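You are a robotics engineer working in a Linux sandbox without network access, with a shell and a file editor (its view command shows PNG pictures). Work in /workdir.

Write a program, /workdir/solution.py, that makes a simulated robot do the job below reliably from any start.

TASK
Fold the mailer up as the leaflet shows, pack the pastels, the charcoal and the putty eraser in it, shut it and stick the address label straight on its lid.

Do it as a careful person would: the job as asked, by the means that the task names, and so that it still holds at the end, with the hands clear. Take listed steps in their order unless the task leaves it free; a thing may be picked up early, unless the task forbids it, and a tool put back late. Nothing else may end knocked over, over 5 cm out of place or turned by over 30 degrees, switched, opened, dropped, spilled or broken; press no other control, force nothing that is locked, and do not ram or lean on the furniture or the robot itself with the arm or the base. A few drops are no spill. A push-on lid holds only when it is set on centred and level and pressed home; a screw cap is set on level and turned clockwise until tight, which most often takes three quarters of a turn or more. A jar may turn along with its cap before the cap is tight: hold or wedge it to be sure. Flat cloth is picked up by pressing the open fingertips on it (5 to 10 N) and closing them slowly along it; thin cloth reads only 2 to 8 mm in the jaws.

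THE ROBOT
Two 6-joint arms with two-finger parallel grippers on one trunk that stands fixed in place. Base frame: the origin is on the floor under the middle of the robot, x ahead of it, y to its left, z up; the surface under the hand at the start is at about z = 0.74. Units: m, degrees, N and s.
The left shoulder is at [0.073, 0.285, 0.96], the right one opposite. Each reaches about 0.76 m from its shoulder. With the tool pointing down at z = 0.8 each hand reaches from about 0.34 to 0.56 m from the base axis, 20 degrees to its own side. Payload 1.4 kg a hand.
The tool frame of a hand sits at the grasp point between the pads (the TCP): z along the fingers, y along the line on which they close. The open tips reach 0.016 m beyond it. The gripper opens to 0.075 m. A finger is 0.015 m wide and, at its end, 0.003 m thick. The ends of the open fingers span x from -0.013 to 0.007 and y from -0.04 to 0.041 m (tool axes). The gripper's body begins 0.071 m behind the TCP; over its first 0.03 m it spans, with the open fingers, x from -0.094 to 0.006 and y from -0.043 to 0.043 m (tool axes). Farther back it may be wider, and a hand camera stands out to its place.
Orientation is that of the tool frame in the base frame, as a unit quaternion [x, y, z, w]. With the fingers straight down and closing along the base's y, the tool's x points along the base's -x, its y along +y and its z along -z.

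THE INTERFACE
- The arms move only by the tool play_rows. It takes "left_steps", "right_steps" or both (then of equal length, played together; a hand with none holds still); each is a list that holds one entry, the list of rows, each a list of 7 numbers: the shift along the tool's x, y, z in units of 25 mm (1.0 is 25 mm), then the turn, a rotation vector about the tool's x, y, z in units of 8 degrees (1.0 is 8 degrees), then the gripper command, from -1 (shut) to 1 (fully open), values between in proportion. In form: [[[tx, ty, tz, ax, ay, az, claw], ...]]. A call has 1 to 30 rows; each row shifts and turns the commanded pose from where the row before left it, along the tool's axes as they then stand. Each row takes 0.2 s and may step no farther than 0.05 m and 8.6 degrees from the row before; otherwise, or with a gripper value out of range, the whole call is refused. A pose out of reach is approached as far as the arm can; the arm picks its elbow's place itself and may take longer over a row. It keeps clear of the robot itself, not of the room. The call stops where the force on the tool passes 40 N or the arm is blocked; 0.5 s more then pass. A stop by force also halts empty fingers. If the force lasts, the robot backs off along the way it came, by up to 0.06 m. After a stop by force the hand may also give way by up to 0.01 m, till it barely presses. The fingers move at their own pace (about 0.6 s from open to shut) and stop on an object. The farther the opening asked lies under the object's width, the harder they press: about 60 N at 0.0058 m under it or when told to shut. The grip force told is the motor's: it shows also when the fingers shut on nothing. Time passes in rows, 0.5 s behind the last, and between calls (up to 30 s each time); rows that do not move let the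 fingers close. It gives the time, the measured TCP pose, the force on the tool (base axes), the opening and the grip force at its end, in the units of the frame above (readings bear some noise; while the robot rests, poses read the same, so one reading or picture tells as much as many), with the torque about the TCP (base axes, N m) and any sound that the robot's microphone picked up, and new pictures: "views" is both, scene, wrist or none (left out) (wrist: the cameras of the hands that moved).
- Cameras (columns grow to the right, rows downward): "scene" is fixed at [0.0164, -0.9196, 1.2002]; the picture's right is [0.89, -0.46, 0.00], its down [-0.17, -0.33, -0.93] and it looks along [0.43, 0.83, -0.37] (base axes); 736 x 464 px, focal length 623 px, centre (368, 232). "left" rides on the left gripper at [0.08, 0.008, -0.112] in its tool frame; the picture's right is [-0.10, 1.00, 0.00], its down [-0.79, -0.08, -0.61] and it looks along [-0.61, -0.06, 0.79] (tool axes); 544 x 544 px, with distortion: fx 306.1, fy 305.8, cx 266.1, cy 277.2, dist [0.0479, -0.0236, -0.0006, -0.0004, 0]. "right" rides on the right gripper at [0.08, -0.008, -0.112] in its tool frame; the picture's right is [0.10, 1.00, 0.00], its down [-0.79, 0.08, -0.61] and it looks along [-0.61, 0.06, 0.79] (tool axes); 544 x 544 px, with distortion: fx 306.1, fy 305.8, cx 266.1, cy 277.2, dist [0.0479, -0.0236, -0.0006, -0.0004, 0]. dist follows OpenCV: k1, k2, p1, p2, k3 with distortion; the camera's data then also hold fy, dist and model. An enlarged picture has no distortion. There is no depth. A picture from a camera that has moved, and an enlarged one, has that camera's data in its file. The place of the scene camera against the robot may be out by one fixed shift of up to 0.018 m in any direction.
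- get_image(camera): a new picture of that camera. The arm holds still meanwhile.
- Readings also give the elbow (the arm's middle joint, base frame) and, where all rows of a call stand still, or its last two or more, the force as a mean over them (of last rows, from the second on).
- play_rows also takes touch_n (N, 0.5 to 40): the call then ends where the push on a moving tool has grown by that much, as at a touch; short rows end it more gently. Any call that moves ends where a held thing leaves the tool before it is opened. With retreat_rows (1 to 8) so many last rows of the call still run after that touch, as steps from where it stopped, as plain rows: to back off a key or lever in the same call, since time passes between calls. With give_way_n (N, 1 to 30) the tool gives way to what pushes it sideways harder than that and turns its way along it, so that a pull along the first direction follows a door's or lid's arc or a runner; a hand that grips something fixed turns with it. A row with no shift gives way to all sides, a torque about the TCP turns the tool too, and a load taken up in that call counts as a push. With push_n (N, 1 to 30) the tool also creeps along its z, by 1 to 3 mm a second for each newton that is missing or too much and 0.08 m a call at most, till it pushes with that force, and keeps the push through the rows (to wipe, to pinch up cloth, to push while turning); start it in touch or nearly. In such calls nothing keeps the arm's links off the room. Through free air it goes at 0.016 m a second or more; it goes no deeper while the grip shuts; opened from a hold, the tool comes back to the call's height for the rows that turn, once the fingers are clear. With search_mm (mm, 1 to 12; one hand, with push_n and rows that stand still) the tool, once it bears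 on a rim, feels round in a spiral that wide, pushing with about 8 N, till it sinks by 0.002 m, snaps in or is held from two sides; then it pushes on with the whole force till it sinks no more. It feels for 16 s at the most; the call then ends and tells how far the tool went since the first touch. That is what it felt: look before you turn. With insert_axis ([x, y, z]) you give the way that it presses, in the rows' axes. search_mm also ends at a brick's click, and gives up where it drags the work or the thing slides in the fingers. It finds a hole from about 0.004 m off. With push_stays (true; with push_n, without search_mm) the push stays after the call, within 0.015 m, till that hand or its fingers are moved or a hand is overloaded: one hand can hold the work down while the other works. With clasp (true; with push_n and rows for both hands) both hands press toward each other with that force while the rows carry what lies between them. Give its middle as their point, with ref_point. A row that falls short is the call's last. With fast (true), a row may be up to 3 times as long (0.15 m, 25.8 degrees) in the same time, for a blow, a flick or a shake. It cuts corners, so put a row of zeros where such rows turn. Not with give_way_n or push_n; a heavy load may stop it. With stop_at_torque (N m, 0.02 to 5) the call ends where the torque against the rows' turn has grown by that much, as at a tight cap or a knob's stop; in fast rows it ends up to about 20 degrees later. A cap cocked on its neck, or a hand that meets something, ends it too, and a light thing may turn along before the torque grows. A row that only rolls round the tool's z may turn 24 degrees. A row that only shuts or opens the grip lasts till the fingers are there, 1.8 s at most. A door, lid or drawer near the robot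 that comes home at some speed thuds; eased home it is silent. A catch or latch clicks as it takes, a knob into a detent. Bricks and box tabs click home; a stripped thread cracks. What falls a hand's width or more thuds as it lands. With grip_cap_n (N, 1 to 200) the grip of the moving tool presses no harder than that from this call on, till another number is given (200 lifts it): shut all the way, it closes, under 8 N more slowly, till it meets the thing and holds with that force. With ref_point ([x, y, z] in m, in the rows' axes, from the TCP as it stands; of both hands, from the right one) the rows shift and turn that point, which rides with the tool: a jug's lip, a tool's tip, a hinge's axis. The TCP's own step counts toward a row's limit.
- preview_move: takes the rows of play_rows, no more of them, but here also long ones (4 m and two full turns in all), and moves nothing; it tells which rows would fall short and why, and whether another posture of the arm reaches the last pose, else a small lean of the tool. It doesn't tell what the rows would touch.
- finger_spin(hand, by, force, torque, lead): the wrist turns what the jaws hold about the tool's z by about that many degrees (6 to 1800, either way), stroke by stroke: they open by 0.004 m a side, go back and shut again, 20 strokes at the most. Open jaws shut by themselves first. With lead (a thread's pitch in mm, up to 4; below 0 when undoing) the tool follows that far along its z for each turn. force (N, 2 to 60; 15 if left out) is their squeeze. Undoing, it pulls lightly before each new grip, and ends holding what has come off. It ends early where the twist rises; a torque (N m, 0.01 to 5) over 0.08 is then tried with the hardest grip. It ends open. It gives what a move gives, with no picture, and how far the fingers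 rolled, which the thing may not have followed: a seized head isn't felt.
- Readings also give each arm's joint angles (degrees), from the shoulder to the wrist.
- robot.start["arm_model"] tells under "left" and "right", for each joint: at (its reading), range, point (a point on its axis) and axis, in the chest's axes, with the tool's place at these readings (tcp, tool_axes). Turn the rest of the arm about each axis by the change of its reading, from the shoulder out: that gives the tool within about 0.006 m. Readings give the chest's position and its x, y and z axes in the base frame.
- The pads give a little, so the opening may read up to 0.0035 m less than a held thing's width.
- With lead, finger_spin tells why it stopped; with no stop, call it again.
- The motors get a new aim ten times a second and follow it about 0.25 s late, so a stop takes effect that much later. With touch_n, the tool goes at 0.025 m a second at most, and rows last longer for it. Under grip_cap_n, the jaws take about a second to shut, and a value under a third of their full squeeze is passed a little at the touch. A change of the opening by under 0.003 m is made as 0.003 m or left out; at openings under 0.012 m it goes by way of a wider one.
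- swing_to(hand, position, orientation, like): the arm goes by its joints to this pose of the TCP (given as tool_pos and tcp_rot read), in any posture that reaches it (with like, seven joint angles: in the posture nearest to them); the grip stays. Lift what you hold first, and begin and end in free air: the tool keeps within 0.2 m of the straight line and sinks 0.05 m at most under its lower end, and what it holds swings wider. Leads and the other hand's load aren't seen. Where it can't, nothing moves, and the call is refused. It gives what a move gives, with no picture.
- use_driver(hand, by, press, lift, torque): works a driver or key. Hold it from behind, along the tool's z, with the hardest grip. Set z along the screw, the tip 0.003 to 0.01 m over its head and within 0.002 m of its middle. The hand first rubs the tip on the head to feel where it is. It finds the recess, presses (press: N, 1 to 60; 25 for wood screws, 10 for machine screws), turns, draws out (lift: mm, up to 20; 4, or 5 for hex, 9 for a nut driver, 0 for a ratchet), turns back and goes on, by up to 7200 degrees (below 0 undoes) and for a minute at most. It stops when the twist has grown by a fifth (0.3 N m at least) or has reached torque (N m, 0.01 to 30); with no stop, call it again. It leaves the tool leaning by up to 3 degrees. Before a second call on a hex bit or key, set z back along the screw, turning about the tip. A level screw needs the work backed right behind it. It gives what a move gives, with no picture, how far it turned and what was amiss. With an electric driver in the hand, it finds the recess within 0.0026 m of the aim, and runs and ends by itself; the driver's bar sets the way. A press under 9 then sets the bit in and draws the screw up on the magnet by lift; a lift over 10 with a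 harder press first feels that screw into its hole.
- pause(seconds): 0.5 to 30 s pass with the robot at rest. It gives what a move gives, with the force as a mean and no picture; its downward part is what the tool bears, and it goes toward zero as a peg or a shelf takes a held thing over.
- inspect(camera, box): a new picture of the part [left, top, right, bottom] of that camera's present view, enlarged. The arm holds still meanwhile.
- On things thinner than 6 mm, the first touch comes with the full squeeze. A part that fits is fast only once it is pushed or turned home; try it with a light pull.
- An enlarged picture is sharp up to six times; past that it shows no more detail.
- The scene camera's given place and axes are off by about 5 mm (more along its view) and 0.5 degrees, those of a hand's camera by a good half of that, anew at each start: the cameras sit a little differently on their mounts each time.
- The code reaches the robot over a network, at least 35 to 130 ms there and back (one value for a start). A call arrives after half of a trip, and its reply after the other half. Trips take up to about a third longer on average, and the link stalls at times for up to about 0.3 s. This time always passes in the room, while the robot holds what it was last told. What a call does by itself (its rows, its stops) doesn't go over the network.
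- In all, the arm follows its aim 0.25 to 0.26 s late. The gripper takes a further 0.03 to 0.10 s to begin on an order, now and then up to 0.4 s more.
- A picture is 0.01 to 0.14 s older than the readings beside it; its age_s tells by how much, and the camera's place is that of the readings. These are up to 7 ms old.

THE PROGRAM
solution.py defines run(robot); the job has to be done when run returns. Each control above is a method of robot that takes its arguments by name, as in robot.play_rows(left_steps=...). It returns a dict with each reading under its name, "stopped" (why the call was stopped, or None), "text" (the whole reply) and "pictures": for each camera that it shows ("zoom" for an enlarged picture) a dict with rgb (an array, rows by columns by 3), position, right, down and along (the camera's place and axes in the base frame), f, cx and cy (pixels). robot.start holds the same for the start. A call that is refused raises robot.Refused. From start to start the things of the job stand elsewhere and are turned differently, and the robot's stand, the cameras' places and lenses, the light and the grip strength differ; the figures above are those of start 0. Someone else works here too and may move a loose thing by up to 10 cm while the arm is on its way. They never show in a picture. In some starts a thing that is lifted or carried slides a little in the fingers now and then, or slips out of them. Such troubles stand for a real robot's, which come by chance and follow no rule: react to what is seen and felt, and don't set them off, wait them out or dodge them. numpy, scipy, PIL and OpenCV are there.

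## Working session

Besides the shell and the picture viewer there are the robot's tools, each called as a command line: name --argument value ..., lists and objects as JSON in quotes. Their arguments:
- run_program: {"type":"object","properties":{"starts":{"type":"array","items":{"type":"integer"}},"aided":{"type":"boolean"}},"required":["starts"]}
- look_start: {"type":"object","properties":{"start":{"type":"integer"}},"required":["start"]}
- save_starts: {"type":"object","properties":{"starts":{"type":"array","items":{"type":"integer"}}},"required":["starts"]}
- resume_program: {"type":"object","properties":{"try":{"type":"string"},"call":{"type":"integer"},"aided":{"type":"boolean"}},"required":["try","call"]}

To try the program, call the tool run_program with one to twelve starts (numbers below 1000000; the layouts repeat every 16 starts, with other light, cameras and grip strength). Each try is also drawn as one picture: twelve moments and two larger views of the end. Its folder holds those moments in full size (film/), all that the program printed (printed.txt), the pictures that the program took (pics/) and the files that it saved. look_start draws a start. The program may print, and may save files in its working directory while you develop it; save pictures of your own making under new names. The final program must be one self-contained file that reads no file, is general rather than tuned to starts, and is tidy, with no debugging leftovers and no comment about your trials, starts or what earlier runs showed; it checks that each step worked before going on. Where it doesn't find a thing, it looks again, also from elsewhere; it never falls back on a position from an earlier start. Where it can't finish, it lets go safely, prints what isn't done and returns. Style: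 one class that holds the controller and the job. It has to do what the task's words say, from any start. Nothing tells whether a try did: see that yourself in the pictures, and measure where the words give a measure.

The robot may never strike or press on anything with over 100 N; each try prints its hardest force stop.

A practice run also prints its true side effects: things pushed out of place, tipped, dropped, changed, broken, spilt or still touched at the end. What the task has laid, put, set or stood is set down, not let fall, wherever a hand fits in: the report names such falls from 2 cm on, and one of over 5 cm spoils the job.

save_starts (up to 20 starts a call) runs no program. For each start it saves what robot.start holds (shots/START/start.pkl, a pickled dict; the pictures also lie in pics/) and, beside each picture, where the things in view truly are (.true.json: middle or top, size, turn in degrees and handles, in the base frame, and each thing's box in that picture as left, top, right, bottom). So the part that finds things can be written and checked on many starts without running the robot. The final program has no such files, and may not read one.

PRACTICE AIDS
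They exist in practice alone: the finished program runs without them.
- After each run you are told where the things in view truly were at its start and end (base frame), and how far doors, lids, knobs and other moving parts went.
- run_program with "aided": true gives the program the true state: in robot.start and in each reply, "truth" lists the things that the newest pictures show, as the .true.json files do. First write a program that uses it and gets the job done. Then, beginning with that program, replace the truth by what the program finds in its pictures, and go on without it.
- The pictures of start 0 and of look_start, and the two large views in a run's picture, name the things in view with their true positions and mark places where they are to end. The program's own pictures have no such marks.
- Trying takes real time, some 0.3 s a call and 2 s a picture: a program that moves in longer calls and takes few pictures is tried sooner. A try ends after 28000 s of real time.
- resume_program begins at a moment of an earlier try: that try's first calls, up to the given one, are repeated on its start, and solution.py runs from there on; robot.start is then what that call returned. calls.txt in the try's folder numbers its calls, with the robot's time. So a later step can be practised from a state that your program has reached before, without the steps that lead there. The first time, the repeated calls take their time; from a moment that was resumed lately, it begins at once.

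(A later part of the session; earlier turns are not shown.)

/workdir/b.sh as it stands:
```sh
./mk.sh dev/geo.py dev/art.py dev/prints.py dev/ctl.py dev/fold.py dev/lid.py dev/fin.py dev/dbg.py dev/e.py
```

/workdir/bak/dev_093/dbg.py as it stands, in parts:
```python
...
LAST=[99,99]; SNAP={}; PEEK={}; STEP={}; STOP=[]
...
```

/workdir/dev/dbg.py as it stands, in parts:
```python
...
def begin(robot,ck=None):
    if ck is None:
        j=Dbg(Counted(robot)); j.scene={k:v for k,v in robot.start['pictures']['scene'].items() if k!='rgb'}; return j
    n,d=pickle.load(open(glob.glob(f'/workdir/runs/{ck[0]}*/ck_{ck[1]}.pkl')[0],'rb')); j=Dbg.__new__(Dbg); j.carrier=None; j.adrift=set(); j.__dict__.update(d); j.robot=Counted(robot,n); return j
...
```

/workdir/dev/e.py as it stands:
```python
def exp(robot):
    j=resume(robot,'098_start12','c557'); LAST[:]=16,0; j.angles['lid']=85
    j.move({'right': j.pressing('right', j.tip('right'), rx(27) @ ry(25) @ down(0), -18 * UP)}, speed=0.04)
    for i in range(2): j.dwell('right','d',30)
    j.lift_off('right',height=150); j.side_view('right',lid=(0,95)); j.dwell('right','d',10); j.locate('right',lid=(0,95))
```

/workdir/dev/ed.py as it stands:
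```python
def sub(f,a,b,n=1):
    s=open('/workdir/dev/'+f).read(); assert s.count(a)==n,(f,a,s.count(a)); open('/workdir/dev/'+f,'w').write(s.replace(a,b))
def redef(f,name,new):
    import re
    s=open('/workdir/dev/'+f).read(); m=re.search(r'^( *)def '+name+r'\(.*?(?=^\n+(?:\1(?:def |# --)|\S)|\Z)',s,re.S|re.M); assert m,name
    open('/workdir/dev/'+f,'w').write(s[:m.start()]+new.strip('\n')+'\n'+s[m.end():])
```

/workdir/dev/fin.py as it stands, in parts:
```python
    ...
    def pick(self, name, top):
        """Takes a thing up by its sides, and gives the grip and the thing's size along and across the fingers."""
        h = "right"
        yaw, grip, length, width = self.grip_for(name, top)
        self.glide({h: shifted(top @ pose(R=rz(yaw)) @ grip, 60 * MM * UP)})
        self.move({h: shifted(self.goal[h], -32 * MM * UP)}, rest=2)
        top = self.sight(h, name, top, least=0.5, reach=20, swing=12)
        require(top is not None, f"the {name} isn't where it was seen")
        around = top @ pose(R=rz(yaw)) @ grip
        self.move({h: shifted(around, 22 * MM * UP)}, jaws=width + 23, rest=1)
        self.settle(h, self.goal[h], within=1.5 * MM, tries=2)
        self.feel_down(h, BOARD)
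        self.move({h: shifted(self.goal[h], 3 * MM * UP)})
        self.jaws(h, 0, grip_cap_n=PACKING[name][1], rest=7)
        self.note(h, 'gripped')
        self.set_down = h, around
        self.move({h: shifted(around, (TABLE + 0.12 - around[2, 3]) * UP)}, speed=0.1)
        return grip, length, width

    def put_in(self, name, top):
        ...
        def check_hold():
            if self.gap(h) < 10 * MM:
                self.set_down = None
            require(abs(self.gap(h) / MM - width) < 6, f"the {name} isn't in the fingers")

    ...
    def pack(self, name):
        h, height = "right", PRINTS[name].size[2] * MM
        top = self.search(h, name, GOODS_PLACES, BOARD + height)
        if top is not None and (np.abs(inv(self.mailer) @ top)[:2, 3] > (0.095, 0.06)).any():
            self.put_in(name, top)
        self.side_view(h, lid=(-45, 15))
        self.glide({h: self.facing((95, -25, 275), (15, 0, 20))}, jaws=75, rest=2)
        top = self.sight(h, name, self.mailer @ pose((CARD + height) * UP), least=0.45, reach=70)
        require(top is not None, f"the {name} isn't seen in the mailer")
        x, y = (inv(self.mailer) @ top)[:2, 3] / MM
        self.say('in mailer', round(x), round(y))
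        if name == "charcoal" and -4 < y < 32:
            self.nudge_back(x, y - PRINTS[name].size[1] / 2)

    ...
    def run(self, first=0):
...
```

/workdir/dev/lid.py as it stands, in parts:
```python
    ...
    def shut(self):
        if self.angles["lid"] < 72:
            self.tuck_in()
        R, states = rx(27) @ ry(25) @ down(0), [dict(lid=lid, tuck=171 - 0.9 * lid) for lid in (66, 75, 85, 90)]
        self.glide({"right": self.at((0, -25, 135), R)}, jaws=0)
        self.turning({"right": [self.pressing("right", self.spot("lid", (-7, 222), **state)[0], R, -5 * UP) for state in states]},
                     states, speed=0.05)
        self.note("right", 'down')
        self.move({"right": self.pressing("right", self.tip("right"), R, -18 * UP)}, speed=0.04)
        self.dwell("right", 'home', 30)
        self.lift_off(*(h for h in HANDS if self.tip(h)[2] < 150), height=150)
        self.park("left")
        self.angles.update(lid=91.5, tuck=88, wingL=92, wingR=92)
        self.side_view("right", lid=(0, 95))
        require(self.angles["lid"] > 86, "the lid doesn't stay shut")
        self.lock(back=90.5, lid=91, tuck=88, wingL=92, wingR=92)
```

```bash
cd /workdir && cat dev/fold.py; cat mk.sh s.sh
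```

```text
    # ------------------------------------------------------------ ways to handle card

    def crease(self, name, **angles):
        """A crease's frame (mm) in the mailer's: x along it, y toward its flap when flat, z to the inner side."""
        panel = PANELS[name]
        frame = panel_poses({**self.angles, **angles})[panel.parent] @ pose(
            panel.pivot, np.column_stack([panel.axis, np.cross(UP, panel.axis), UP]))
        return pose(frame[:3, 3] / MM, frame[:3, :3])

    def hover(self, h, point, R, height=110, **options):
        self.glide({h: self.at((point[0], point[1], height), R)}, **options)

    def hold(self, h, point, R, force=22, height=110):
        """Pins the mailer to the table with the shut fingertips."""
        self.hover(h, point, R, height, jaws=0)
        self.move({h: self.at((*point, 10), R)}, rest=1)
        self.move({h: [self.at((*point, 2), R), self.pressing(h, (*point, 3), R, (0, 0, -force))]}, speed=0.04)
        self.pin = np.array([*point, 3.0])
        self.note(h, 'hold')

    def lift_off(self, *hands, height=110):
        """Takes the load off the hands, then lifts them straight up."""
        rests = {h: self.hand(h) for h in hands}
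        self.move({h: [shifted(T, (0, 0, 5 * MM)), shifted(T, (0, 0, TABLE + height * MM - apply(T, POINT)[2]))]
                   for h, T in rests.items()})

    def toward_pin(self, point, force, most=0.6):
        """The force, with its level part turned toward the finger that holds the mailer so that this won't spin."""
        level, way = force * (1, 1, 0), unit((self.pin - point) * (1, 1, 0))
        side = np.cross(UP, level)
        return force + side * np.clip(way @ side / max(way @ level, 1e-6), -most, most)

    def drag(self, goal, across, level):
        """Slides the mailer to `goal` under a fingertip of each hand, `across` from its middle and at that `level` (mm)."""
        ahead = {h: 350 + level - apply(self.mailer, (s * across * MM, 0, 0))[0] / MM for h, s in SIDE.items()}
        spots = {h: np.array([s * across, np.clip(ahead[h], -40, max(40, ahead[h] - level - 55)), level]) for h, s in SIDE.items()}
        R = {h: ry(SIDE[h] * 10) @ rx(5) @ down(-90) for h in HANDS}
        self.glide({h: self.at(spots[h] + (0, 0, 100 - level / 2), R[h]) for h in HANDS}, jaws=0, rest=2)
        self.locate("right")
        self.move({h: self.at(spots[h] + (0, 0, 7), R[h]) for h in HANDS}, rest=1)
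        self.move({h: [self.pressing(h, spots[h], R[h], -force * UP) for force in (4, 14)] for h in HANDS}, speed=0.04)
        start, paths, touch = self.mailer, {h: [] for h in HANDS}, {h: self.tip(h) * MM for h in HANDS}
        for u in np.linspace(0, 1, 6):
            self.mailer = blend(start, goal, u)
            for h in HANDS:
                way = (apply(goal, touch[h]) - apply(start, touch[h])) @ self.mailer[:3, :3]
                pull = 7 * way / max(np.linalg.norm(way), 10 * MM)
                paths[h].append(self.pressing(h, touch[h] / MM, R[h], pull - 15 * UP))
        self.mailer = start
        self.move(paths, speed=0.08, rest=1)
        self.mailer = goal
        for _ in range(5):
            miss = {h: (apply(goal, touch[h]) - apply(self.hand(h), POINT)) * (1, 1, 0) for h in HANDS}
            if max(map(np.linalg.norm, miss.values())) < 3 * MM:
                break
            self.move({h: shifted(self.goal[h], miss[h]) for h in HANDS}, speed=0.05)
        self.lift_off(*HANDS, height=110 + level / 2)

    def at_home(self, within):
        miss = inv(self.home) @ self.mailer
        return np.linalg.norm(miss[:2, 3]) < within * MM and abs(yaw_of(miss)) < within / 2.8

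    def slide_home(self, across, level, within):
        for _ in range(4):
            if self.at_home(within):
                return
            self.drag(self.home, across, level)
            self.park("left")
            self.side_view("right")
        require(self.at_home(1.5 * within), "the mailer won't slide to its working place")

    def pry(self, h, name, along, edge, upright, rise, slack=2.5, press=28):
        """Lifts a flat flap with one hand: a fingertip pins the card at the crease, the other squeezes the flap's
        cut edge, and the hand rolls about the first."""
        C, gap = self.crease(name), min(edge + 6, 74)
        axis, out = C[:3, 0], C[:3, 1]
        side = np.sign(upright[:, 1] @ out)
        corner = -0.007 * np.sign(upright[2, 0]) * (abs(upright[2, 0]) > 0.1)
        outer, R = np.array([corner, side * gap / 2 * MM, TIP]), turn(axis, -2.4) @ upright
        middle, foot, doubt = outer * (1, 0, 1), apply(C, (along, edge + slack, -1.5)), {}

        def rolled(angle):
            return self.pressing(h, pin, turn(axis, angle) @ R, -press * UP, inner, crease_moment(name, angle) * axis)

        self.glide({h: self.at(foot + 100 * UP, rx(15) @ R, outer)}, jaws=gap)
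        for bias in (1.2, 1.2, 1.5, 0.9, 1.2, 1.5):
            self.move({h: self.at(foot + 30 * UP, R, outer)}, jaws=gap, rest=2)
            self.locate(h, **doubt)
            if self.angles[name] > 9:
                return
            over, doubt = self.at(foot + 7 * UP, R, outer), {name: (0, 30)}
            self.move({h: over}, speed=0.08, rest=1)
            self.settle(h, over, local=outer)
            spot = apply(inv(self.mailer) @ self.goal[h], middle) / MM * (1, 1, 0) - 1.5 * UP
            self.move({h: [self.at(spot, R, middle)] * 3 + [self.pressing(h, spot, R, (3 - press) * UP, middle, moment * axis)
                                                            for moment in (0.3, bias)]}, speed=0.03, rest=1)
            self.note(h, 'down', outer)
            self.move({h: shifted(self.goal[h], np.clip(self.force(h)[2] - press, -6, 4) / 2 * MM * UP)})
            self.jaws(h, gap - 20, grip_cap_n=9, rest=6)
            inner = np.array([corner, -side * self.gap(h) / 2, TIP])
            pin, spare = self.tip(h, inner) * (1, 1, 0) + 3 * UP, self.gap(h) / MM - edge
            self.note(h, 'pinned', inner)
            if spare > -5:
                flex = self.goal[h][:3, 3] - rolled(0)[:3, 3]
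                for angles, squeeze in (((2, 4, 8), 9), (np.linspace(8, rise, 13), 13)):
                    self.turning({h: [shifted(rolled(angle), flex * (1 - angle / rise)) for angle in angles]},
                                 [{name: angle} for angle in angles], speed=0.06, rest=1, grip_cap_n=squeeze)
                    self.note(h, 'pried' if squeeze > 9 else 'lifted', inner)
                if self.gap(h) > (edge - 9) * MM:
                    self.dwell(h, 'held', 8)
                    self.angles[name] = 15
                    return
            self.angles[name] = 0
            self.withdraw(h, opening=gap, by=25)
            foot = foot + out * (2.5 if spare < -13 else min(spare + 1.5, 0))
        raise Unfinished(f"the {name} flap can't be lifted")

    def hook(self, h, name, along, edge, upright, end, depth=12):
        """Hooks the shut fingers behind the edge of a flap that stands a little up, and pulls it up to `end`."""
        C, begin = self.crease(name), self.angles[name]
        axis, out = C[:3, 0], C[:3, 1]

        def behind(angle, off=0.0):
            roll = turn(axis, np.interp(angle, (begin, 40, 100), (0, 3, 55)))
            point = apply(C @ pose(R=rx(angle)), (along, edge, -1.5)) + roll @ ((3.5 + off) * out - depth * UP)
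            return point + UP * max(0, 3 - point[2]), roll @ upright

        point, R = behind(begin, 2)
        self.hover(h, point, R, height=70, jaws=0)
        self.move({h: self.at(point + 35 * UP, R)}, rest=2)
        self.locate(h, **{name: (0, 40)})
        begin = self.angles[name]
        point, R = behind(begin, 2)
        self.move({h: self.at(point + 20 * UP, R)}, rest=1)
        self.settle(h, self.at(point + 20 * UP, R))
        self.move({h: self.at(point, R)}, speed=0.05, rest=1)
        self.note(h, 'behind')
        angles, path = np.linspace(begin, end, 11), []
        for angle in angles:
            point, R = behind(angle)
            pull = max(crease_moment(name, angle, begin) / (edge * MM), 2)
            force = C[:3, :3] @ rx(angle) @ (0, -pull * np.interp(angle, (70, 100), (1, 2)), pull)
            path.append(self.pressing(h, point, R, self.toward_pin(point, force, np.interp(angle, (70, 100), (0.6, 0)))))
        self.turning({h: path}, [{name: angle} for angle in angles], speed=0.06)
        for _ in range(3):
            miss = (self.tip(h) - point) @ out + 4
            self.note(h, 'hooked %.0f' % miss)
            if miss < 3:
                break
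            self.move({h: shifted(self.goal[h], self.mailer[:3, :3] @ out * -min(1.5 * miss, 12) * MM)}, speed=0.05, rest=1)
        lag = np.linalg.norm(apply(self.goal[h], POINT) - apply(self.hand(h), POINT))
        require(lag > 12 * MM, f"the fingers have slipped off the {name} wall")

    def turning(self, paths, states, **options):
        """Moves the hands while the creases pass through these states."""
        self.move(paths, **options)
        self.angles.update(states[-1])

    def withdraw(self, h, opening, by):
        """Unloads a hand, opens it and draws it back along its fingers."""
        T = self.hand(h)
        self.move({h: [T @ pose((0, 0, -2 * MM))] * 3}, jaws=[self.opening[h]] * 2 + [opening], rest=2)
        self.move({h: T @ pose((0, 0, -by * MM))}, grip_cap_n=200)

    def fold(self, h, name, along, edge, upright, end, leans=(0, 20)):
        """Gets under a flap that stands a little up and carries it round to the angle `end`."""
        C = self.crease(name)
        out = C[:3, 1]
        self.hover(h, apply(C, (along, edge + 10, 0)), turn(C[:3, 0], -leans[0]) @ upright, jaws=0, rest=2)
        self.locate(h, **{name: (0, 100)})
        begin = self.angles[name]
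        depth = min(14.0, edge * np.sin(np.radians(begin)) - 6.5)
        path, angles = [], np.linspace(begin, end, int((end - begin) / 9) + 2)
        for angle in angles:
            flap = C @ pose(R=rx(angle))
            R = turn(C[:3, 0], -np.interp(angle, (begin, 70), leans)) @ upright
            slant = np.radians(max(80 - angle, 0))
            point = apply(flap, (along, edge - depth * np.cos(slant), -3.5 - depth * np.sin(slant)))
            force = flap[:3, :3] @ (0, -2, crease_moment(name, angle, begin) / ((edge - depth / 2) * MM))
            path.append(self.pressing(h, point, R, self.toward_pin(point, force)))
            if angle == begin:
                self.move({h: self.at(point + 13 * out + 20 * UP, R)})
                self.move({h: self.at(point + 11 * out, R)}, speed=0.05)
        self.turning({h: path}, [{name: angle} for angle in angles], speed=0.08)
        self.dwell(h, 'folded')
        back = [apply(C @ pose(R=rx(angle)), (along, reach, -3.5)) for angle, reach in
                ((end - 20, edge - depth + 3), (end - 45, edge), (end - 65, edge + 25))]
        self.turning({h: [self.at(point, R) for point in back]},
                     [{name: angle} for angle in (end - 20, end - 45, 0.6 * end)], speed=0.1)
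        self.note(h, 'let go')

    def dwell(self, h, tag, seconds=20):
        self.take(self.robot.pause(seconds=seconds))
        self.note(h, tag)

    def held(self, grip, **angles):
        """The hand's pose in the mailer's frame (mm) when it has `grip` and the creases stand at `angles`."""
        T = panel_poses({**self.angles, **angles})[grip.panel] @ grip.pose
        return T[:3, 3] / MM, T[:3, :3]

    def pinch(self, h, grip, opening=45, **angles):
        """Comes down along a flap and takes it by its faces, which sets its crease to `angles`."""
        now, (point, R) = self.held(grip)[0], self.held(grip, **angles)
        self.glide({h: self.at(now - 100 * R[:, 2], R)}, jaws=opening, grip_cap_n=200)
        self.move({h: self.at(now, R)}, rest=1)
        self.holding[h] = grip.panel
        self.turning({h: [self.at(point, R)]}, [angles], jaws=0, speed=0.04, rest=3)
        self.note(h, 'pinched')
        require(MM < self.gap(h) < 9 * MM, f"the fingers have missed the {grip.panel} panel")

    def against(self, name, angle, spot, R, off=0.0):
        """Where the shut fingertips are when they lie against a flap's outer face at `spot` of the flat blank."""
        P = panel_poses({**self.angles, name: angle})[name]
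        ribs = RIBS @ R.T @ P[:3, :3] + np.array([*spot, 0]) * MM
        over = inside(PANELS[name].shape, ribs[:, :2])
        return apply(P, (spot[0] * MM, spot[1] * MM, -ribs[over, 2].max() - off * MM)) / MM, P[:3, 2]

    def push_round(self, h, name, spot, turned, end, way_in):
        """Pushes a flap that stands in the air round its crease and holds it there till the fold has set."""
        rest, C = self.angles.get(name, 0), self.crease(name)
        radius = np.linalg.norm(np.cross(np.array([*spot, 1.5]) * MM - PANELS[name].pivot, PANELS[name].axis))
        start = self.against(name, rest, spot, turned(rest), off=15)[0]
        self.glide({h: self.at(start + way_in, turned(rest))}, jaws=0)
        self.move({h: self.at(start, turned(rest))}, rest=1)
        self.note(h, 'behind')
        angles, path = np.linspace(rest, end, int((end - rest) / 10) + 2), []
        for angle in angles:
            point, normal = self.against(name, angle, spot, turned(angle))
            path.append(self.pressing(h, point, turned(angle), normal * crease_moment(name, min(angle - rest, 50)) / radius))
        self.turning({h: path}, [{name: angle} for angle in angles], speed=0.08)
        for _ in range(3):
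            miss = (point - self.tip(h)) @ normal
            self.note(h, 'miss %.0f' % miss)
            if miss < 2:
                break
            self.move({h: shifted(self.goal[h], self.mailer[:3, :3] @ normal * min(1.5 * miss, 12) * MM)}, speed=0.05)
        self.dwell(h, 'bent')
        angles = np.linspace(end, 0.6 * end - 15, 6)[1:]
        self.turning({h: [self.at(self.against(name, angle, spot, turned(angle))[0], turned(angle)) for angle in angles]},
                     [{name: max(angle, 0.6 * end)} for angle in angles])
        self.move({h: shifted(self.goal[h] @ pose((0, 0, -35 * MM)), 25 * MM * UP)})
        self.note(h, 'let go')

    def clamp(self, h, lean=25, front=89):
        """Holds the mailer by its front wall, slides it to its working place and presses it to the table."""
        s, upright = SIDE[h], 89 if self.locked else 92
        if self.holding.get(h) != "front" or h in self.adrift:
            self.release(*HANDS)
            self.clamping = grip_on("front", (s * 45, -105), (-s * np.tan(np.radians(lean)), 1), (s, 0))
            self.pinch(h, self.clamping, front=upright)
        elif self.at_home(10):
            return
        self.carrier, grip = None, self.clamping
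        self.mailer = self.home
        self.move({h: self.at(*self.held(grip, front=upright))}, speed=0.06, rest=1)
        self.settle(h, self.goal[h], within=3 * MM)
        self.turning({h: [self.pressing(h, *self.held(grip, front=front), -18 * UP)]}, [{"front": front}], speed=0.04)
        self.attach(h)
        self.pin = self.held(grip)[0]
        self.note(h, 'clamped')

    def release(self, *hands):
        """Has these hands let go of the front wall or the lid and stand back."""
        for h in hands:
            panel = self.holding.pop(h, None)
            if self.carrier and self.carrier[0] == h:
                self.carrier = None
            if panel == "lid":
                T, way = self.hand(h), (self.mailer[:3, 0] * SIDE[h] * 95 + 35 * UP) * MM
                upright = pose(T[:3, 3], self.at(*self.held(LID_GRIP[h], back=88, lid=-8))[:3, :3])
                self.move({h: T}, jaws=75, rest=3)
                self.move({h: shifted(upright, way)})
            elif panel:
                self.withdraw(h, opening=35, by=60 if panel == "front" else 75)
            self.park(h)

    def leave(self, h, height=150):
        self.lift_off(h, height=height)
        self.park(h)

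    # ------------------------------------------------------------ the steps

    def square_up(self):
        """Lays the blank square between the label feeder and the goods; one whose lid would catch on the leaflet is
        turned short of it first."""
        if self.label is None:
            self.find_label()
        if apply(self.mailer, WING_CORNER)[1] < self.label[1, 3] - 0.497:
            self.work_at(min(0.37, self.label[0, 3] - 0.02))
            self.slide_home(130, 3, within=10)
        self.work_at(0.37)
        self.slide_home(130, 3, within=7)

    def work_at(self, x, aside=0.0, yaw=-90):
        y = self.label[1, 3] - 0.35
        self.home = flat_pose(min(x, self.label[0, 3] + 0.08), np.clip(y + aside, min(y, -0.09), max(y, 0.13)), yaw)

    def front_wall(self, h):
        g, s = OTHER[h], SIDE[h]
        if self.angles["front"] < 9:
            if not self.at_home(10):
                self.square_up()
            self.park(g)
            self.pry(h, "front", -s * 40, 70.3, ry(s * 25) @ down(90 - 90 * s), 41, slack=0.5)
            self.withdraw(h, opening=75, by=25)
            self.glide({h: self.at((s * 60, -90, 130), down(90 - 90 * s))}, rest=2)
            self.locate(h, front=(0, 40))
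            self.park(h)
            require(self.angles["front"] > 8, "the front wall has fallen flat again")
        self.hold(g, (-s * 42, 24), rx(5) @ ry(-s * 38) @ down(90 + 90 * s), height=110)
        self.fold(h, "front", -s * 32, 70.3, ry(s * 30) @ down(90 - 90 * s), 156)
        self.leave(h, 130)
        self.lift_off(g, height=130)
        self.angles.update(fearL=-26, fearR=-26)
        self.side_view(g, front=(0, 125))
        require(self.angles["front"] > 72, "the front wall doesn't stand")

    def fold_ear(self, h, name, spot, turned, way_in, look):
        """Bends an ear so far that it springs back to nearly square."""
        look(h, **{name: (-50, 110 if self.angles[name] > 20 else 25)})
        for end in (142, 149):
            if self.angles[name] < 81.5:
                self.push_round(h, name, spot, turned, end if self.angles[name] > 66 else 142, way_in)
                self.lift_off(h, height=120)
                look(h, **{name: (-50, 120)})
        require(self.angles[name] > 72, "an ear isn't folded in")

    def front_ear(self, h):
        s = SIDE[h]

        def turned(angle):
            swing, out, forward = (np.interp(angle, (-30, 10, 40, 120), k)
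                                   for k in ((64, 42, 35, 35), (28, 32, 35, 35), (3, 10, 8, 0)))
            return rx(forward) @ ry(s * out) @ down(-90 + s * swing)

        self.work_at(0.405)
        self.clamp(OTHER[h], front=87)
        self.fold_ear(h, "fear" + h[0].upper(), (s * 135, -85), turned, (s * 40, 0, 60), self.side_view)

    def back_wall(self, h):
        """One hand pulls the wall upright by its ear; the other then takes the lid by a wing and bends the wall over."""
        g, s = OTHER[h], SIDE[h]
        self.work_at(0.37)
        if self.angles["back"] < 38:
            self.clamp(g, front=92)
            self.park(h)
            if self.angles["back"] < 9:
                self.pry(h, "back", s * 108, 67.6, down(90 - 90 * s), 38)
                self.withdraw(h, opening=75, by=32)
            self.hook(h, "back", s * 116, 67, ry(s * 25) @ down(90 - 90 * s), 104)
            self.angles["back"] = 98
            taken = any(self.tried(self.catch_lid, g) for _ in range(2))
            eased = {h: self.hand(h) @ pose((0, 0, -3 * MM))}
            self.move({**eased, g: self.propping(g, 98, 0, 50, 12)} if taken else eased, speed=0.05)
            self.move({h: self.goal[h] @ pose((0, 0, -40 * MM))})
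            self.leave(h, 170)
            require(taken, "the lid can't be caught")
        else:
            self.take_lid(g)
        self.note(g, 'has it')
        states = np.linspace((98, 0), (140, -34), 6)[1:]
        self.turning({g: [self.propping(g, a, b, 0.55 * a, 14) for a, b in states]},
                     [{"back": a, "lid": b} for a, b in states], speed=0.06)
        self.dwell(g, 'bent')
        states = np.linspace((140, -34), (92, -24), 6)[1:]
        self.turning({g: [self.propping(g, a, b, 82, 12) for a, b in states]},
                     [{"back": a, "lid": b} for a, b in states], speed=0.06, rest=2)
        self.note(g, 'propped')
        self.attach(g)

    def catch_lid(self, h):
        self.release(h)
        self.tried(self.side_view, h, back=(60, 115), lid=(-15, 15))
        self.pinch(h, LID_GRIP[h], 75)

    def take_lid(self, h):
        if self.holding.get(h) != "lid":
            self.release(*HANDS)
            self.pinch(h, LID_GRIP[h], 75, back=88, lid=-8)
        elif h not in self.adrift:
            return
        self.carrier = None
        self.turning({h: [self.propping(h, 92, -24, 82, 12)]}, [{"back": 92, "lid": -24}], speed=0.05)
        self.attach(h)

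    def propping(self, h, back, lid, rest, weight):
        """The pose in which a hand that pinches the lid holds the back wall at an angle and presses it to the table."""
        point, R = self.held(LID_GRIP[h], back=back, lid=lid)
        wall, hinge = crease_moment("back", back, rest), crease_moment("lid", lid)
        arm = rx(back) @ (0, 0.0711, 0)
        force = np.array([0, (-weight * arm[1] - wall + hinge) / arm[2], -weight])
        moment = np.array([hinge, 0, 0]) - np.cross(point * MM - arm - (point[0] * MM, 0.059, 0), force)
        return self.pressing(h, point, R, force, moment=moment)

    def prop(self, h):
        """Holds the mailer by its lid, with the back wall upright, and slides it to its working place."""
        self.take_lid(h)
        self.side_view(OTHER[h], back=(50, 115), lid=(-40, 30))
        if not self.at_home(8):
            self.carrier = None
            self.move({h: self.propping(h, 90, -24, 86, 2)}, speed=0.05, rest=1)
            self.mailer = self.home
            self.move({h: self.propping(h, 90, -24, 86, 2)}, speed=0.04, rest=1)
            self.settle(h, self.at(*self.held(LID_GRIP[h], back=90, lid=-24)), within=4 * MM, tries=2)
            self.note(h, 'slid home')
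            self.turning({h: [self.propping(h, 92, -24, 82, 12)]}, [{"back": 92, "lid": -24}], speed=0.05, rest=1)
            self.attach(h)
            self.note(h, 'rehomed')

    def true_up(self, h, **doubt):
        """Looks at the back wall, which the other hand holds, and has that hand set it upright."""
        g = OTHER[h]
        for _ in range(4):
            self.side_view(h, back=(50, 115), lid=(-40, 30), **doubt)
            miss = self.angles["back"] - (88.5 if self.angles["bear" + h[0].upper()] > 66 else 87)
            if abs(miss) < 2.5:
                break
            self.carrier = None
            self.move({g: shifted(self.goal[g], self.mailer[:3, 1] * np.clip(miss, -12, 12) * MM)}, speed=0.04)
            self.attach(g)

    def back_ear(self, h, look):
        s = SIDE[h]

        def turned(angle):
            swing, out, forward = (np.interp(angle, (-15, 25, 70, 120), k)
                                   for k in ((-20, -5, 30, 55), (52, 56, 45, 45), (-8, 18, 32, 24)))
            return rx(forward) @ ry(s * out) @ down(-90 + s * swing)

        self.fold_ear(h, "bear" + h[0].upper(), (s * 134, 97), turned, (s * 42, -5, 32), look)

    def beside(self, h, x, z, lean, push=0, lift=0, deep=False):
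        """A pose over a side; in a `deep` one the whole inner wall fits between the fingers."""
        s, (y, R) = SIDE[h], (-22, rx(-10) @ OVER_SIDE) if deep else (-8, OVER_SIDE)
        return self.pressing(h, (s * x, y, z), ry(s * lean) @ R, np.array([s * push, 0, lift]))

    def trace(self, h, way, deep=False, **options):
        names = [part + h[0].upper() for part in ("outer", "top", "inner")]
        self.turning({h: [self.beside(h, *row[:3], *row[4:6], deep) for row in way]},
                     [dict(zip(names, row[6:])) for row in way], jaws=[row[3] for row in way], **options)

    def raise_side(self, h):
        """Pries the side's end up, gets a finger behind it and swings the whole side up."""
        name = "inner" + h[0].upper()
        if self.angles[name] < 9:
            self.pry(h, name, 8 * SIDE[h], 68, OVER_SIDE, 42, slack=3.5)
            self.withdraw(h, opening=75, by=30)
        self.glide({h: self.beside(h, 225, 100, 0)}, jaws=72, grip_cap_n=200, rest=2)
        self.locate(h, **{name: (0, 40)})
        require(self.angles[name] > 8, "the inner wall has fallen flat again")
        start = self.beside(h, *RAISING[0, :3])
        self.move({h: shifted(start, 30 * MM * UP)})
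        self.move({h: start}, speed=0.06, rest=1)
        self.settle(h, start, within=1.5 * MM, tries=2)
        self.note(h, 'behind')
        self.trace(h, RAISING[1:], speed=0.06)
        self.note(h, 'raised')

    def crease_side(self, h):
        """Pinches the side down to the crease at its top and bends it there, so that it will fold at both creases."""
        self.glide({h: self.beside(h, *RAISING[-1, :3], deep=True)})
        self.trace(h, CREASING[:1], deep=True, speed=0.08, rest=1)
        self.note(h, 'inserted')
        self.settle(h, self.goal[h], within=2 * MM, tries=1)
        self.jaws(h, 0, rest=4)
        self.note(h, 'pinched')
        require(MM < self.gap(h) < 9 * MM, f"the fingers have missed the {h} side")
        self.trace(h, CREASING[1:], deep=True, speed=0.06)
        self.note(h, 'creased')

    def roll_side(self, h):
        """One finger rolls the inner wall over the ears while the other backs the outer wall; both then squeeze it home."""
        self.glide({h: self.beside(h, *ROLLING[0, :3])}, jaws=60, grip_cap_n=200)
        self.trace(h, ROLLING[1:], speed=0.045, rest=3)
        self.note(h, 'forked')
        self.trace(h, [(95, 15, 0, 0, 0, 0, 90, 80, 100)], rest=5)
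        self.note(h, 'squeezed')
        self.jaws(h, 0, grip_cap_n=14, rest=2)
        for forces in (10, 18), (22, 27):
            self.trace(h, [(95, 12, 0, 0, 0, -force, 90, 85, 95) for force in forces], speed=0.03, rest=1)
            self.note(h, 'slid')
            if self.clicks:
                break
        self.withdraw(h, opening=30, by=90)

    def side_wall(self, h):
        outer, top, inner = (self.angles[part + h[0].upper()] for part in ("outer", "top", "inner"))
        self.park(h)
        if outer < 15:
            self.raise_side(h)
            self.crease_side(h)
        elif top + inner < 45:
            self.glide({h: self.beside(h, 215, 135, 33)}, jaws=60, grip_cap_n=200)
            self.crease_side(h)
        self.roll_side(h)

    def press_side(self, h):
        s, names = SIDE[h], [part + h[0].upper() for part in ("outer", "top", "inner")]
        R = rx(8) @ down(90 - 90 * s)
        self.glide({h: self.at((s * 95, 0, 100), R)}, jaws=0)
        self.move({h: self.at((s * 95, 0, 81), R)}, rest=1)
        self.turning({h: [self.pressing(h, (s * 94, 0, 74), R, -force * UP) for force in (5, 28)]},
                     [dict(zip(names, (90, 88, 92)))] * 2, speed=0.03, rest=1)
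        self.note(h, 'pressed')
        self.lift_off(h, height=130)

    def side(self, h):
        """Folds a back ear in and rolls that side over its ears, while the other hand holds the mailer."""
        g, tag = OTHER[h], h[0].upper()
        if self.locked:
            self.work_at(min(0.37, self.label[0, 3] + 0.04), SIDE[h] * 0.04, -94 if h == "right" else -90)
            self.clamp(g, front=86)
        else:
            self.prop(g)
        look = self.side_view if self.locked else self.true_up
        if self.angles["bear" + tag] < 66:
            self.back_ear(h, look)
        else:
            look(h)
        if self.locked:
            self.work_at(0.37, SIDE[h] * 0.04)
            self.clamp(g, front=86)
        else:
            self.move({g: shifted(self.goal[g], -4 * MM * UP)})
        self.clicks = 0
        self.side_wall(h)
        if self.locked:
            self.release(g)
        for _ in range(2):
            self.press_side(h)
            if self.clicks:
                break
        else:
            self.angles.update({"top" + tag: 35, "inner" + tag: 70})
            self.side_view(h, **{"outer" + tag: (0, 95)})
            require(self.angles["outer" + tag] > 80, f"the {h} side's tabs haven't clicked home")
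        self.lock(front=89.4, back=89.5, **{part + tag: angle for part, angle in SIDE_HOME.items()})
        self.park(h)
        self.release(g)
        self.side_view(h, lid=(-40, 30))

    def lock(self, **angles):
        self.angles.update(angles)
        self.locked.update(angles)
#!/bin/bash
cd /workdir; cat "$@" > solution.py; python3 -m py_compile solution.py && echo built
#!/bin/bash
for d in runs/$1_*; do echo "== $d: $(tail -1 $d/printed.txt | cut -c1-70)"; awk '/=====/{s=$2} /TROUBLE|EXC|on lid/{print "  ["s"] "$0}' $d/log.txt | sed 's/, .require:[0-9]*.//' | ./f.sh 190; done
```

```bash
cd /workdir && python3 - <<'E'
exec(open('dev/ed.py').read())
sub('lid.py','self.angles["lid"] > 86,','self.angles["lid"] > 84.5,')
sub('fin.py','f"the {name} isn\'t where it was seen"','f"the camera has lost the {name}"')
sub('fin.py','f"the {name} isn\'t in the fingers"','f"the fingers don\'t hold the {name}"')
sub('fin.py','f"the {name} isn\'t seen in the mailer"','f"the {name} can\'t be seen in the mailer"')
open('dev/e.py','w').write("def exp(robot):\n    LAST[:]=99,6; begin(robot).run()\n")
E
./b.sh && cp -r dev bak/dev_100 && cat dev/t8.py && ls && du -sh runs | tail -1; df -h . | tail -1
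```

```text
built
"full dry run on layouts: t8.py first last layouts..."
__name__='x'; exec(open('/workdir/dev/t3.py').read()); exec(open('/workdir/dev/items.py').read())
LAB=[(.348,.33),(.348,.48),(.348,.28),(.398,.43),(.348,.43),(.298,.38),(.348,.43),(.448,.33),(.398,.43),(.348,.38),(.298,.33),(.398,.38),(.298,.38),(.398,.38),(.448,.43),(.298,.38)]
import os
a,b=map(int,sys.argv[1:3])
for s in map(int,sys.argv[3:]) if sys.argv[3:] else range(16):
    def f(j):
        j.L=LAB[s]; j.IT=IT[s]; j.home=None
        for i in range(1,b+1):
            if i==a: j.rec=[]
            j.steps()[i][1]()
    print(s,end=' '); trial(f,[tuple(np.round(POSES[s],3).tolist())],lim=dict(margin=4,hands=float(os.environ.get('HANDS',10)),body=float(os.environ.get('BODY',42)),card=float(os.environ.get("CARD",-999)),leaflet=15,feeder=12))
__pycache__
b.sh
bak
dev
f.sh
last.sh
mk.sh
pics
runs
s.sh
shots
solution.py
start0
v
z.sh
9.1G	runs
/dev/vda        252G   11G   71G  14% /
```

run_program --starts '[10,12,15,19,21,23,0,2,4,8,9,14]' --aided true

```text
start 10: the program ran to its end; ended at 1421 s after 607 calls; force stops 0; side effects: none; picture: runs/100_start10/film.png
truly, at the start (base frame, m): mailer middle [0.3, 0.011, 0.741], turned -95.0 degrees; pastels middle [0.39, -0.435, 0.757], turned -91.0 degrees; mailer inside top [0.304, 0.011, 0.743], turned -95.0 degrees; charcoal middle [0.315, -0.43, 0.756], turned -97.0 degrees; putty eraser middle [0.251, -0.436, 0.756], turned -86.0 degrees; label middle [0.298, 0.33, 0.815], turned -90.0 degrees; mailer front wall middle [0.206, 0.019, 0.741], turned to 0.0 degrees (shut 90.0, open 0.0); mailer back wall middle [0.394, 0.003, 0.741], turned to -0.0 degrees (shut 90.0, open 0.0); mailer left outer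 wall middle [0.311, 0.145, 0.741], turned to -0.0 degrees (shut 90.0, open 0.0); mailer left front ear middle [0.217, 0.14, 0.741], turned to -0.0 degrees (shut 90.0, open 0.0); mailer right inner wall middle [0.283, -0.199, 0.741], turned to 0.0 degrees (shut 90.0, open 0.0); mailer right front ear middle [0.197, -0.102, 0.741], turned to -0.0 degrees (shut 90.0, open 0.0); mailer right outer wall middle [0.289, -0.123, 0.741], turned to -0.0 degrees (shut 90.0, open 0.0); mailer left wall top middle [0.314, 0.183, 0.741], turned to 0.0 degrees (shut 90.0, open 0.0); mailer left back ear middle [0.403, 0.124, 0.741], turned to 0.0 degrees (shut 90.0, open 0.0); mailer right wall top middle [0.286, -0.161, 0.741], turned to 0.0 degrees (shut 90.0, open 0.0)
truly, at the end (base frame, m): mailer middle [0.393, 0.041, 0.741], turned -103.0 degrees; label middle [0.395, 0.034, 0.812], turned -101.0 degrees; label feeder middle [0.324, 0.33, 0.777], turned -90.0 degrees; picking board middle [0.325, -0.431, 0.744], turned -94.0 degrees; mailer left wall top middle [0.413, 0.134, 0.813], turned to 87.9 degrees (shut 90.0, open 0.0); folded orange t-shirt middle [0.322, 0.535, 0.771], turned -89.0 degrees; mailer left front ear middle [0.381, 0.141, 0.776], turned to 89.5 degrees (shut 90.0, open 0.0); folded orange t-shirt middle [0.331, 0.528, 0.75], turned -91.0 degrees; mailer left outer wall middle [0.414, 0.138, 0.777], turned to 89.6 degrees (shut 90.0, open 0.0); mailer left lid wing middle [0.413, 0.126, 0.784], turned to 89.2 degrees (shut 90.0, open 0.0); mailer left inner wall middle [0.413, 0.131, 0.778], turned to 91.5 degrees (shut 90.0, open 0.0); mailer leaflet middle [0.588, -0.382, 0.873], turned -92.0 degrees; mailer right wall top middle [0.372, -0.052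, 0.813], turned to 89.2 degrees (shut 90.0, open 0.0); mailer front wall middle [0.335, 0.054, 0.777], turned to 89.2 degrees (shut 90.0, open 0.0); mailer right outer wall middle [0.371, -0.055, 0.777], turned to 89.6 degrees (shut 90.0, open 0.0); mailer lid middle [0.393, 0.041, 0.81], turned to 91.5 degrees (shut 90.0, open 0.0)
truly, parts that move: mailer front wall turns from 90 (shut) to 0 (open) degrees: 0 at the start, 0 to 153.8 on the way, 89.2 at the end; mailer back wall turns from 90 (shut) to 0 (open) degrees: -0 at the start, -0 to 147.3 on the way, 90.8 at the end; mailer left outer wall turns from 90 (shut) to 0 (open) degrees: -0 at the start, -0.3 to 90.1 on the way, 89.6 at the end; mailer left front ear turns from 90 (shut) to 0 (open) degrees: -0 at the start, -54.4 to 141.1 on the way, 89.5 at the end; mailer right inner wall turns from 90 (shut) to 0 (open) degrees: 0 at the start, 0 to 108.7 on the way, 90.2 at the end; mailer right front ear turns from 90 (shut) to 0 (open) degrees: -0 at the start, -54.4 to 144.6 on the way, 89.5 at the end; mailer right outer wall turns from 90 (shut) to 0 (open) degrees: -0 at the start, -0.1 to 90.3 on the way, 89.6 at the end; mailer left wall top turns from 90 (shut) to 0 (open) degrees: 0 at the start, -0.3 to 97.6 on the way, 87.9 at the end
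The mailer is folded, packed, shut and labelled.

start 12: the program ran to its end; ended at 1474 s after 627 calls; force stops 0; side effects: none; picture: runs/100_start12/film.png
truly, at the start (base frame, m): mailer middle [0.253, 0.022, 0.741], turned -96.0 degrees; pastels middle [0.37, -0.406, 0.757], turned -90.0 degrees; mailer inside top [0.257, 0.021, 0.743], turned -96.0 degrees; charcoal middle [0.295, -0.401, 0.756], turned -96.0 degrees; putty eraser middle [0.231, -0.408, 0.756], turned -85.0 degrees; label middle [0.298, 0.38, 0.815], turned -90.0 degrees; mailer back wall middle [0.347, 0.013, 0.741], turned to -0.0 degrees (shut 90.0, open 0.0); mailer right inner wall middle [0.232, -0.188, 0.741], turned to 0.0 degrees (shut 90.0, open 0.0); mailer front wall middle [0.159, 0.031, 0.741], turned to -0.0 degrees (shut 90.0, open 0.0); mailer left outer wall middle [0.266, 0.155, 0.741], turned to -0.0 degrees (shut 90.0, open 0.0); picking board middle [0.305, -0.402, 0.744], turned -93.0 degrees; mailer left back ear middle [0.357, 0.134, 0.741], turned to 0.0 degrees (shut 90.0, open 0.0); mailer right wall top middle [0.236, -0.15, 0.741], turned to 0.0 degrees (shut 90.0, open 0.0); mailer right outer wall middle [0.24, -0.112, 0.741], turned to -0.0 degrees (shut 90.0, open 0.0); mailer right back ear middle [0.334, -0.108, 0.741], turned to 0.0 degrees (shut 90.0, open 0.0); mailer left front ear middle [0.172, 0.152, 0.741], turned to -0.0 degrees (shut 90.0, open 0.0)
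truly, at the end (base frame, m): mailer middle [0.396, 0.044, 0.741], turned -102.0 degrees; label middle [0.4, 0.04, 0.812], turned -102.0 degrees; label feeder middle [0.324, 0.38, 0.777], turned -90.0 degrees; picking board middle [0.301, -0.406, 0.744], turned -93.0 degrees; mailer left wall top middle [0.416, 0.137, 0.813], turned to 86.0 degrees (shut 90.0, open 0.0); mailer left front ear middle [0.384, 0.144, 0.776], turned to 89.5 degrees (shut 90.0, open 0.0); mailer left outer wall middle [0.417, 0.14, 0.777], turned to 89.6 degrees (shut 90.0, open 0.0); mailer left lid wing middle [0.416, 0.129, 0.784], turned to 89.2 degrees (shut 90.0, open 0.0); mailer left inner wall middle [0.415, 0.133, 0.778], turned to 93.5 degrees (shut 90.0, open 0.0); mailer leaflet middle [0.585, -0.332, 0.873], turned -92.0 degrees; folded orange t-shirt middle [0.322, 0.585, 0.771], turned -89.0 degrees; folded orange t-shirt middle [0.331, 0.578, 0.75], turned -91.0 degrees; mailer right wall top middle [0.375, -0.049, 0.813], turned to 88.6 degrees (shut 90.0, open 0.0); mailer front wall middle [0.338, 0.057, 0.777], turned to 89.4 degrees (shut 90.0, open 0.0); mailer lid middle [0.396, 0.044, 0.81], turned to 91.5 degrees (shut 90.0, open 0.0); mailer right outer wall middle [0.374, -0.052, 0.777], turned to 89.6 degrees (shut 90.0, open 0.0)
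truly, parts that move: mailer back wall turns from 90 (shut) to 0 (open) degrees: -0 at the start, -0 to 148.1 on the way, 90.8 at the end; mailer right inner wall turns from 90 (shut) to 0 (open) degrees: 0 at the start, 0 to 108 on the way, 90.8 at the end; mailer front wall turns from 90 (shut) to 0 (open) degrees: -0 at the start, -0 to 154.2 on the way, 89.4 at the end; mailer left outer wall turns from 90 (shut) to 0 (open) degrees: -0 at the start, -0.6 to 90 on the way, 89.6 at the end; mailer left back ear turns from 90 (shut) to 0 (open) degrees: 0 at the start, -13.5 to 137.8 on the way, 89.5 at the end; mailer right wall top turns from 90 (shut) to 0 (open) degrees: 0 at the start, -0.7 to 99.3 on the way, 88.6 at the end; mailer right outer wall turns from 90 (shut) to 0 (open) degrees: -0 at the start, -0 to 90.3 on the way, 89.6 at the end; mailer right back ear turns from 90 (shut) to 0 (open) degrees: 0 at the start, -36.2 to 140.7 on the way, 89.5 at the end
The mailer is folded, packed, shut and labelled.

start 15: the program ran to its end; ended at 1434 s after 617 calls; force stops 0; side effects: none; picture: runs/100_start15/film.png
truly, at the start (base frame, m): mailer middle [0.332, 0.062, 0.741], turned -100.0 degrees; pastels middle [0.384, -0.338, 0.757], turned -84.0 degrees; mailer inside top [0.336, 0.062, 0.743], turned -100.0 degrees; charcoal middle [0.309, -0.342, 0.756], turned -90.0 degrees; putty eraser middle [0.245, -0.356, 0.756], turned -79.0 degrees; label middle [0.298, 0.38, 0.815], turned -90.0 degrees; mailer right inner wall middle [0.294, -0.145, 0.741], turned to 0.0 degrees (shut 90.0, open 0.0); mailer front wall middle [0.24, 0.08, 0.741], turned to 0.0 degrees (shut 90.0, open 0.0); mailer left outer wall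 middle [0.357, 0.194, 0.741], turned to -0.0 degrees (shut 90.0, open 0.0); mailer right wall top middle [0.301, -0.108, 0.741], turned to 0.0 degrees (shut 90.0, open 0.0); mailer left front ear middle [0.263, 0.199, 0.741], turned to -0.0 degrees (shut 90.0, open 0.0); mailer back wall middle [0.425, 0.045, 0.741], turned to -0.0 degrees (shut 90.0, open 0.0); picking board middle [0.319, -0.342, 0.744], turned -87.0 degrees; mailer left wall top middle [0.364, 0.232, 0.741], turned to 0.0 degrees (shut 90.0, open 0.0); mailer left back ear middle [0.446, 0.165, 0.741], turned to 0.0 degrees (shut 90.0, open 0.0); mailer right outer wall middle [0.308, -0.069, 0.741], turned to -0.0 degrees (shut 90.0, open 0.0)
truly, at the end (base frame, m): mailer middle [0.397, 0.039, 0.741], turned -102.0 degrees; label middle [0.402, 0.035, 0.812], turned -101.0 degrees; label feeder middle [0.324, 0.38, 0.777], turned -90.0 degrees; picking board middle [0.319, -0.342, 0.744], turned -87.0 degrees; mailer left wall top middle [0.417, 0.133, 0.813], turned to 87.4 degrees (shut 90.0, open 0.0); mailer left front ear middle [0.385, 0.139, 0.776], turned to 89.5 degrees (shut 90.0, open 0.0); mailer left outer wall middle [0.418, 0.136, 0.777], turned to 89.6 degrees (shut 90.0, open 0.0); mailer leaflet middle [0.582, -0.334, 0.873], turned -91.0 degrees; mailer left lid wing middle [0.417, 0.125, 0.784], turned to 89.2 degrees (shut 90.0, open 0.0); mailer left inner wall middle [0.416, 0.129, 0.778], turned to 92.0 degrees (shut 90.0, open 0.0); folded orange t-shirt middle [0.322, 0.585, 0.771], turned -89.0 degrees; folded orange t-shirt middle [0.331, 0.578, 0.75], turned -91.0 degrees; mailer right wall top middle [0.378, -0.054, 0.813], turned to 88.6 degrees (shut 90.0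, open 0.0); mailer front wall middle [0.339, 0.052, 0.777], turned to 89.4 degrees (shut 90.0, open 0.0); mailer right outer wall middle [0.377, -0.057, 0.777], turned to 89.6 degrees (shut 90.0, open 0.0); mailer lid middle [0.398, 0.039, 0.81], turned to 91.5 degrees (shut 90.0, open 0.0)
truly, parts that move: mailer right inner wall turns from 90 (shut) to 0 (open) degrees: 0 at the start, 0 to 107.7 on the way, 90.8 at the end; mailer front wall turns from 90 (shut) to 0 (open) degrees: 0 at the start, 0 to 153.7 on the way, 89.4 at the end; mailer left outer wall turns from 90 (shut) to 0 (open) degrees: -0 at the start, -0.4 to 89.9 on the way, 89.6 at the end; mailer right wall top turns from 90 (shut) to 0 (open) degrees: 0 at the start, 0 to 99.4 on the way, 88.6 at the end; mailer left front ear turns from 90 (shut) to 0 (open) degrees: -0 at the start, -53.9 to 146.2 on the way, 89.5 at the end; mailer back wall turns from 90 (shut) to 0 (open) degrees: -0 at the start, -0 to 146.6 on the way, 90.8 at the end; mailer left wall top turns from 90 (shut) to 0 (open) degrees: 0 at the start, -0.2 to 94 on the way, 87.4 at the end; mailer left back ear turns from 90 (shut) to 0 (open) degrees: 0 at the start, -11.5 to 141.9 on the way, 89.5 at the end
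The mailer is folded, packed, shut and labelled.

start 19: the program ran to its end; ended at 1428 s after 630 calls; force stops 0; side effects: none; picture: runs/100_start19/film.png
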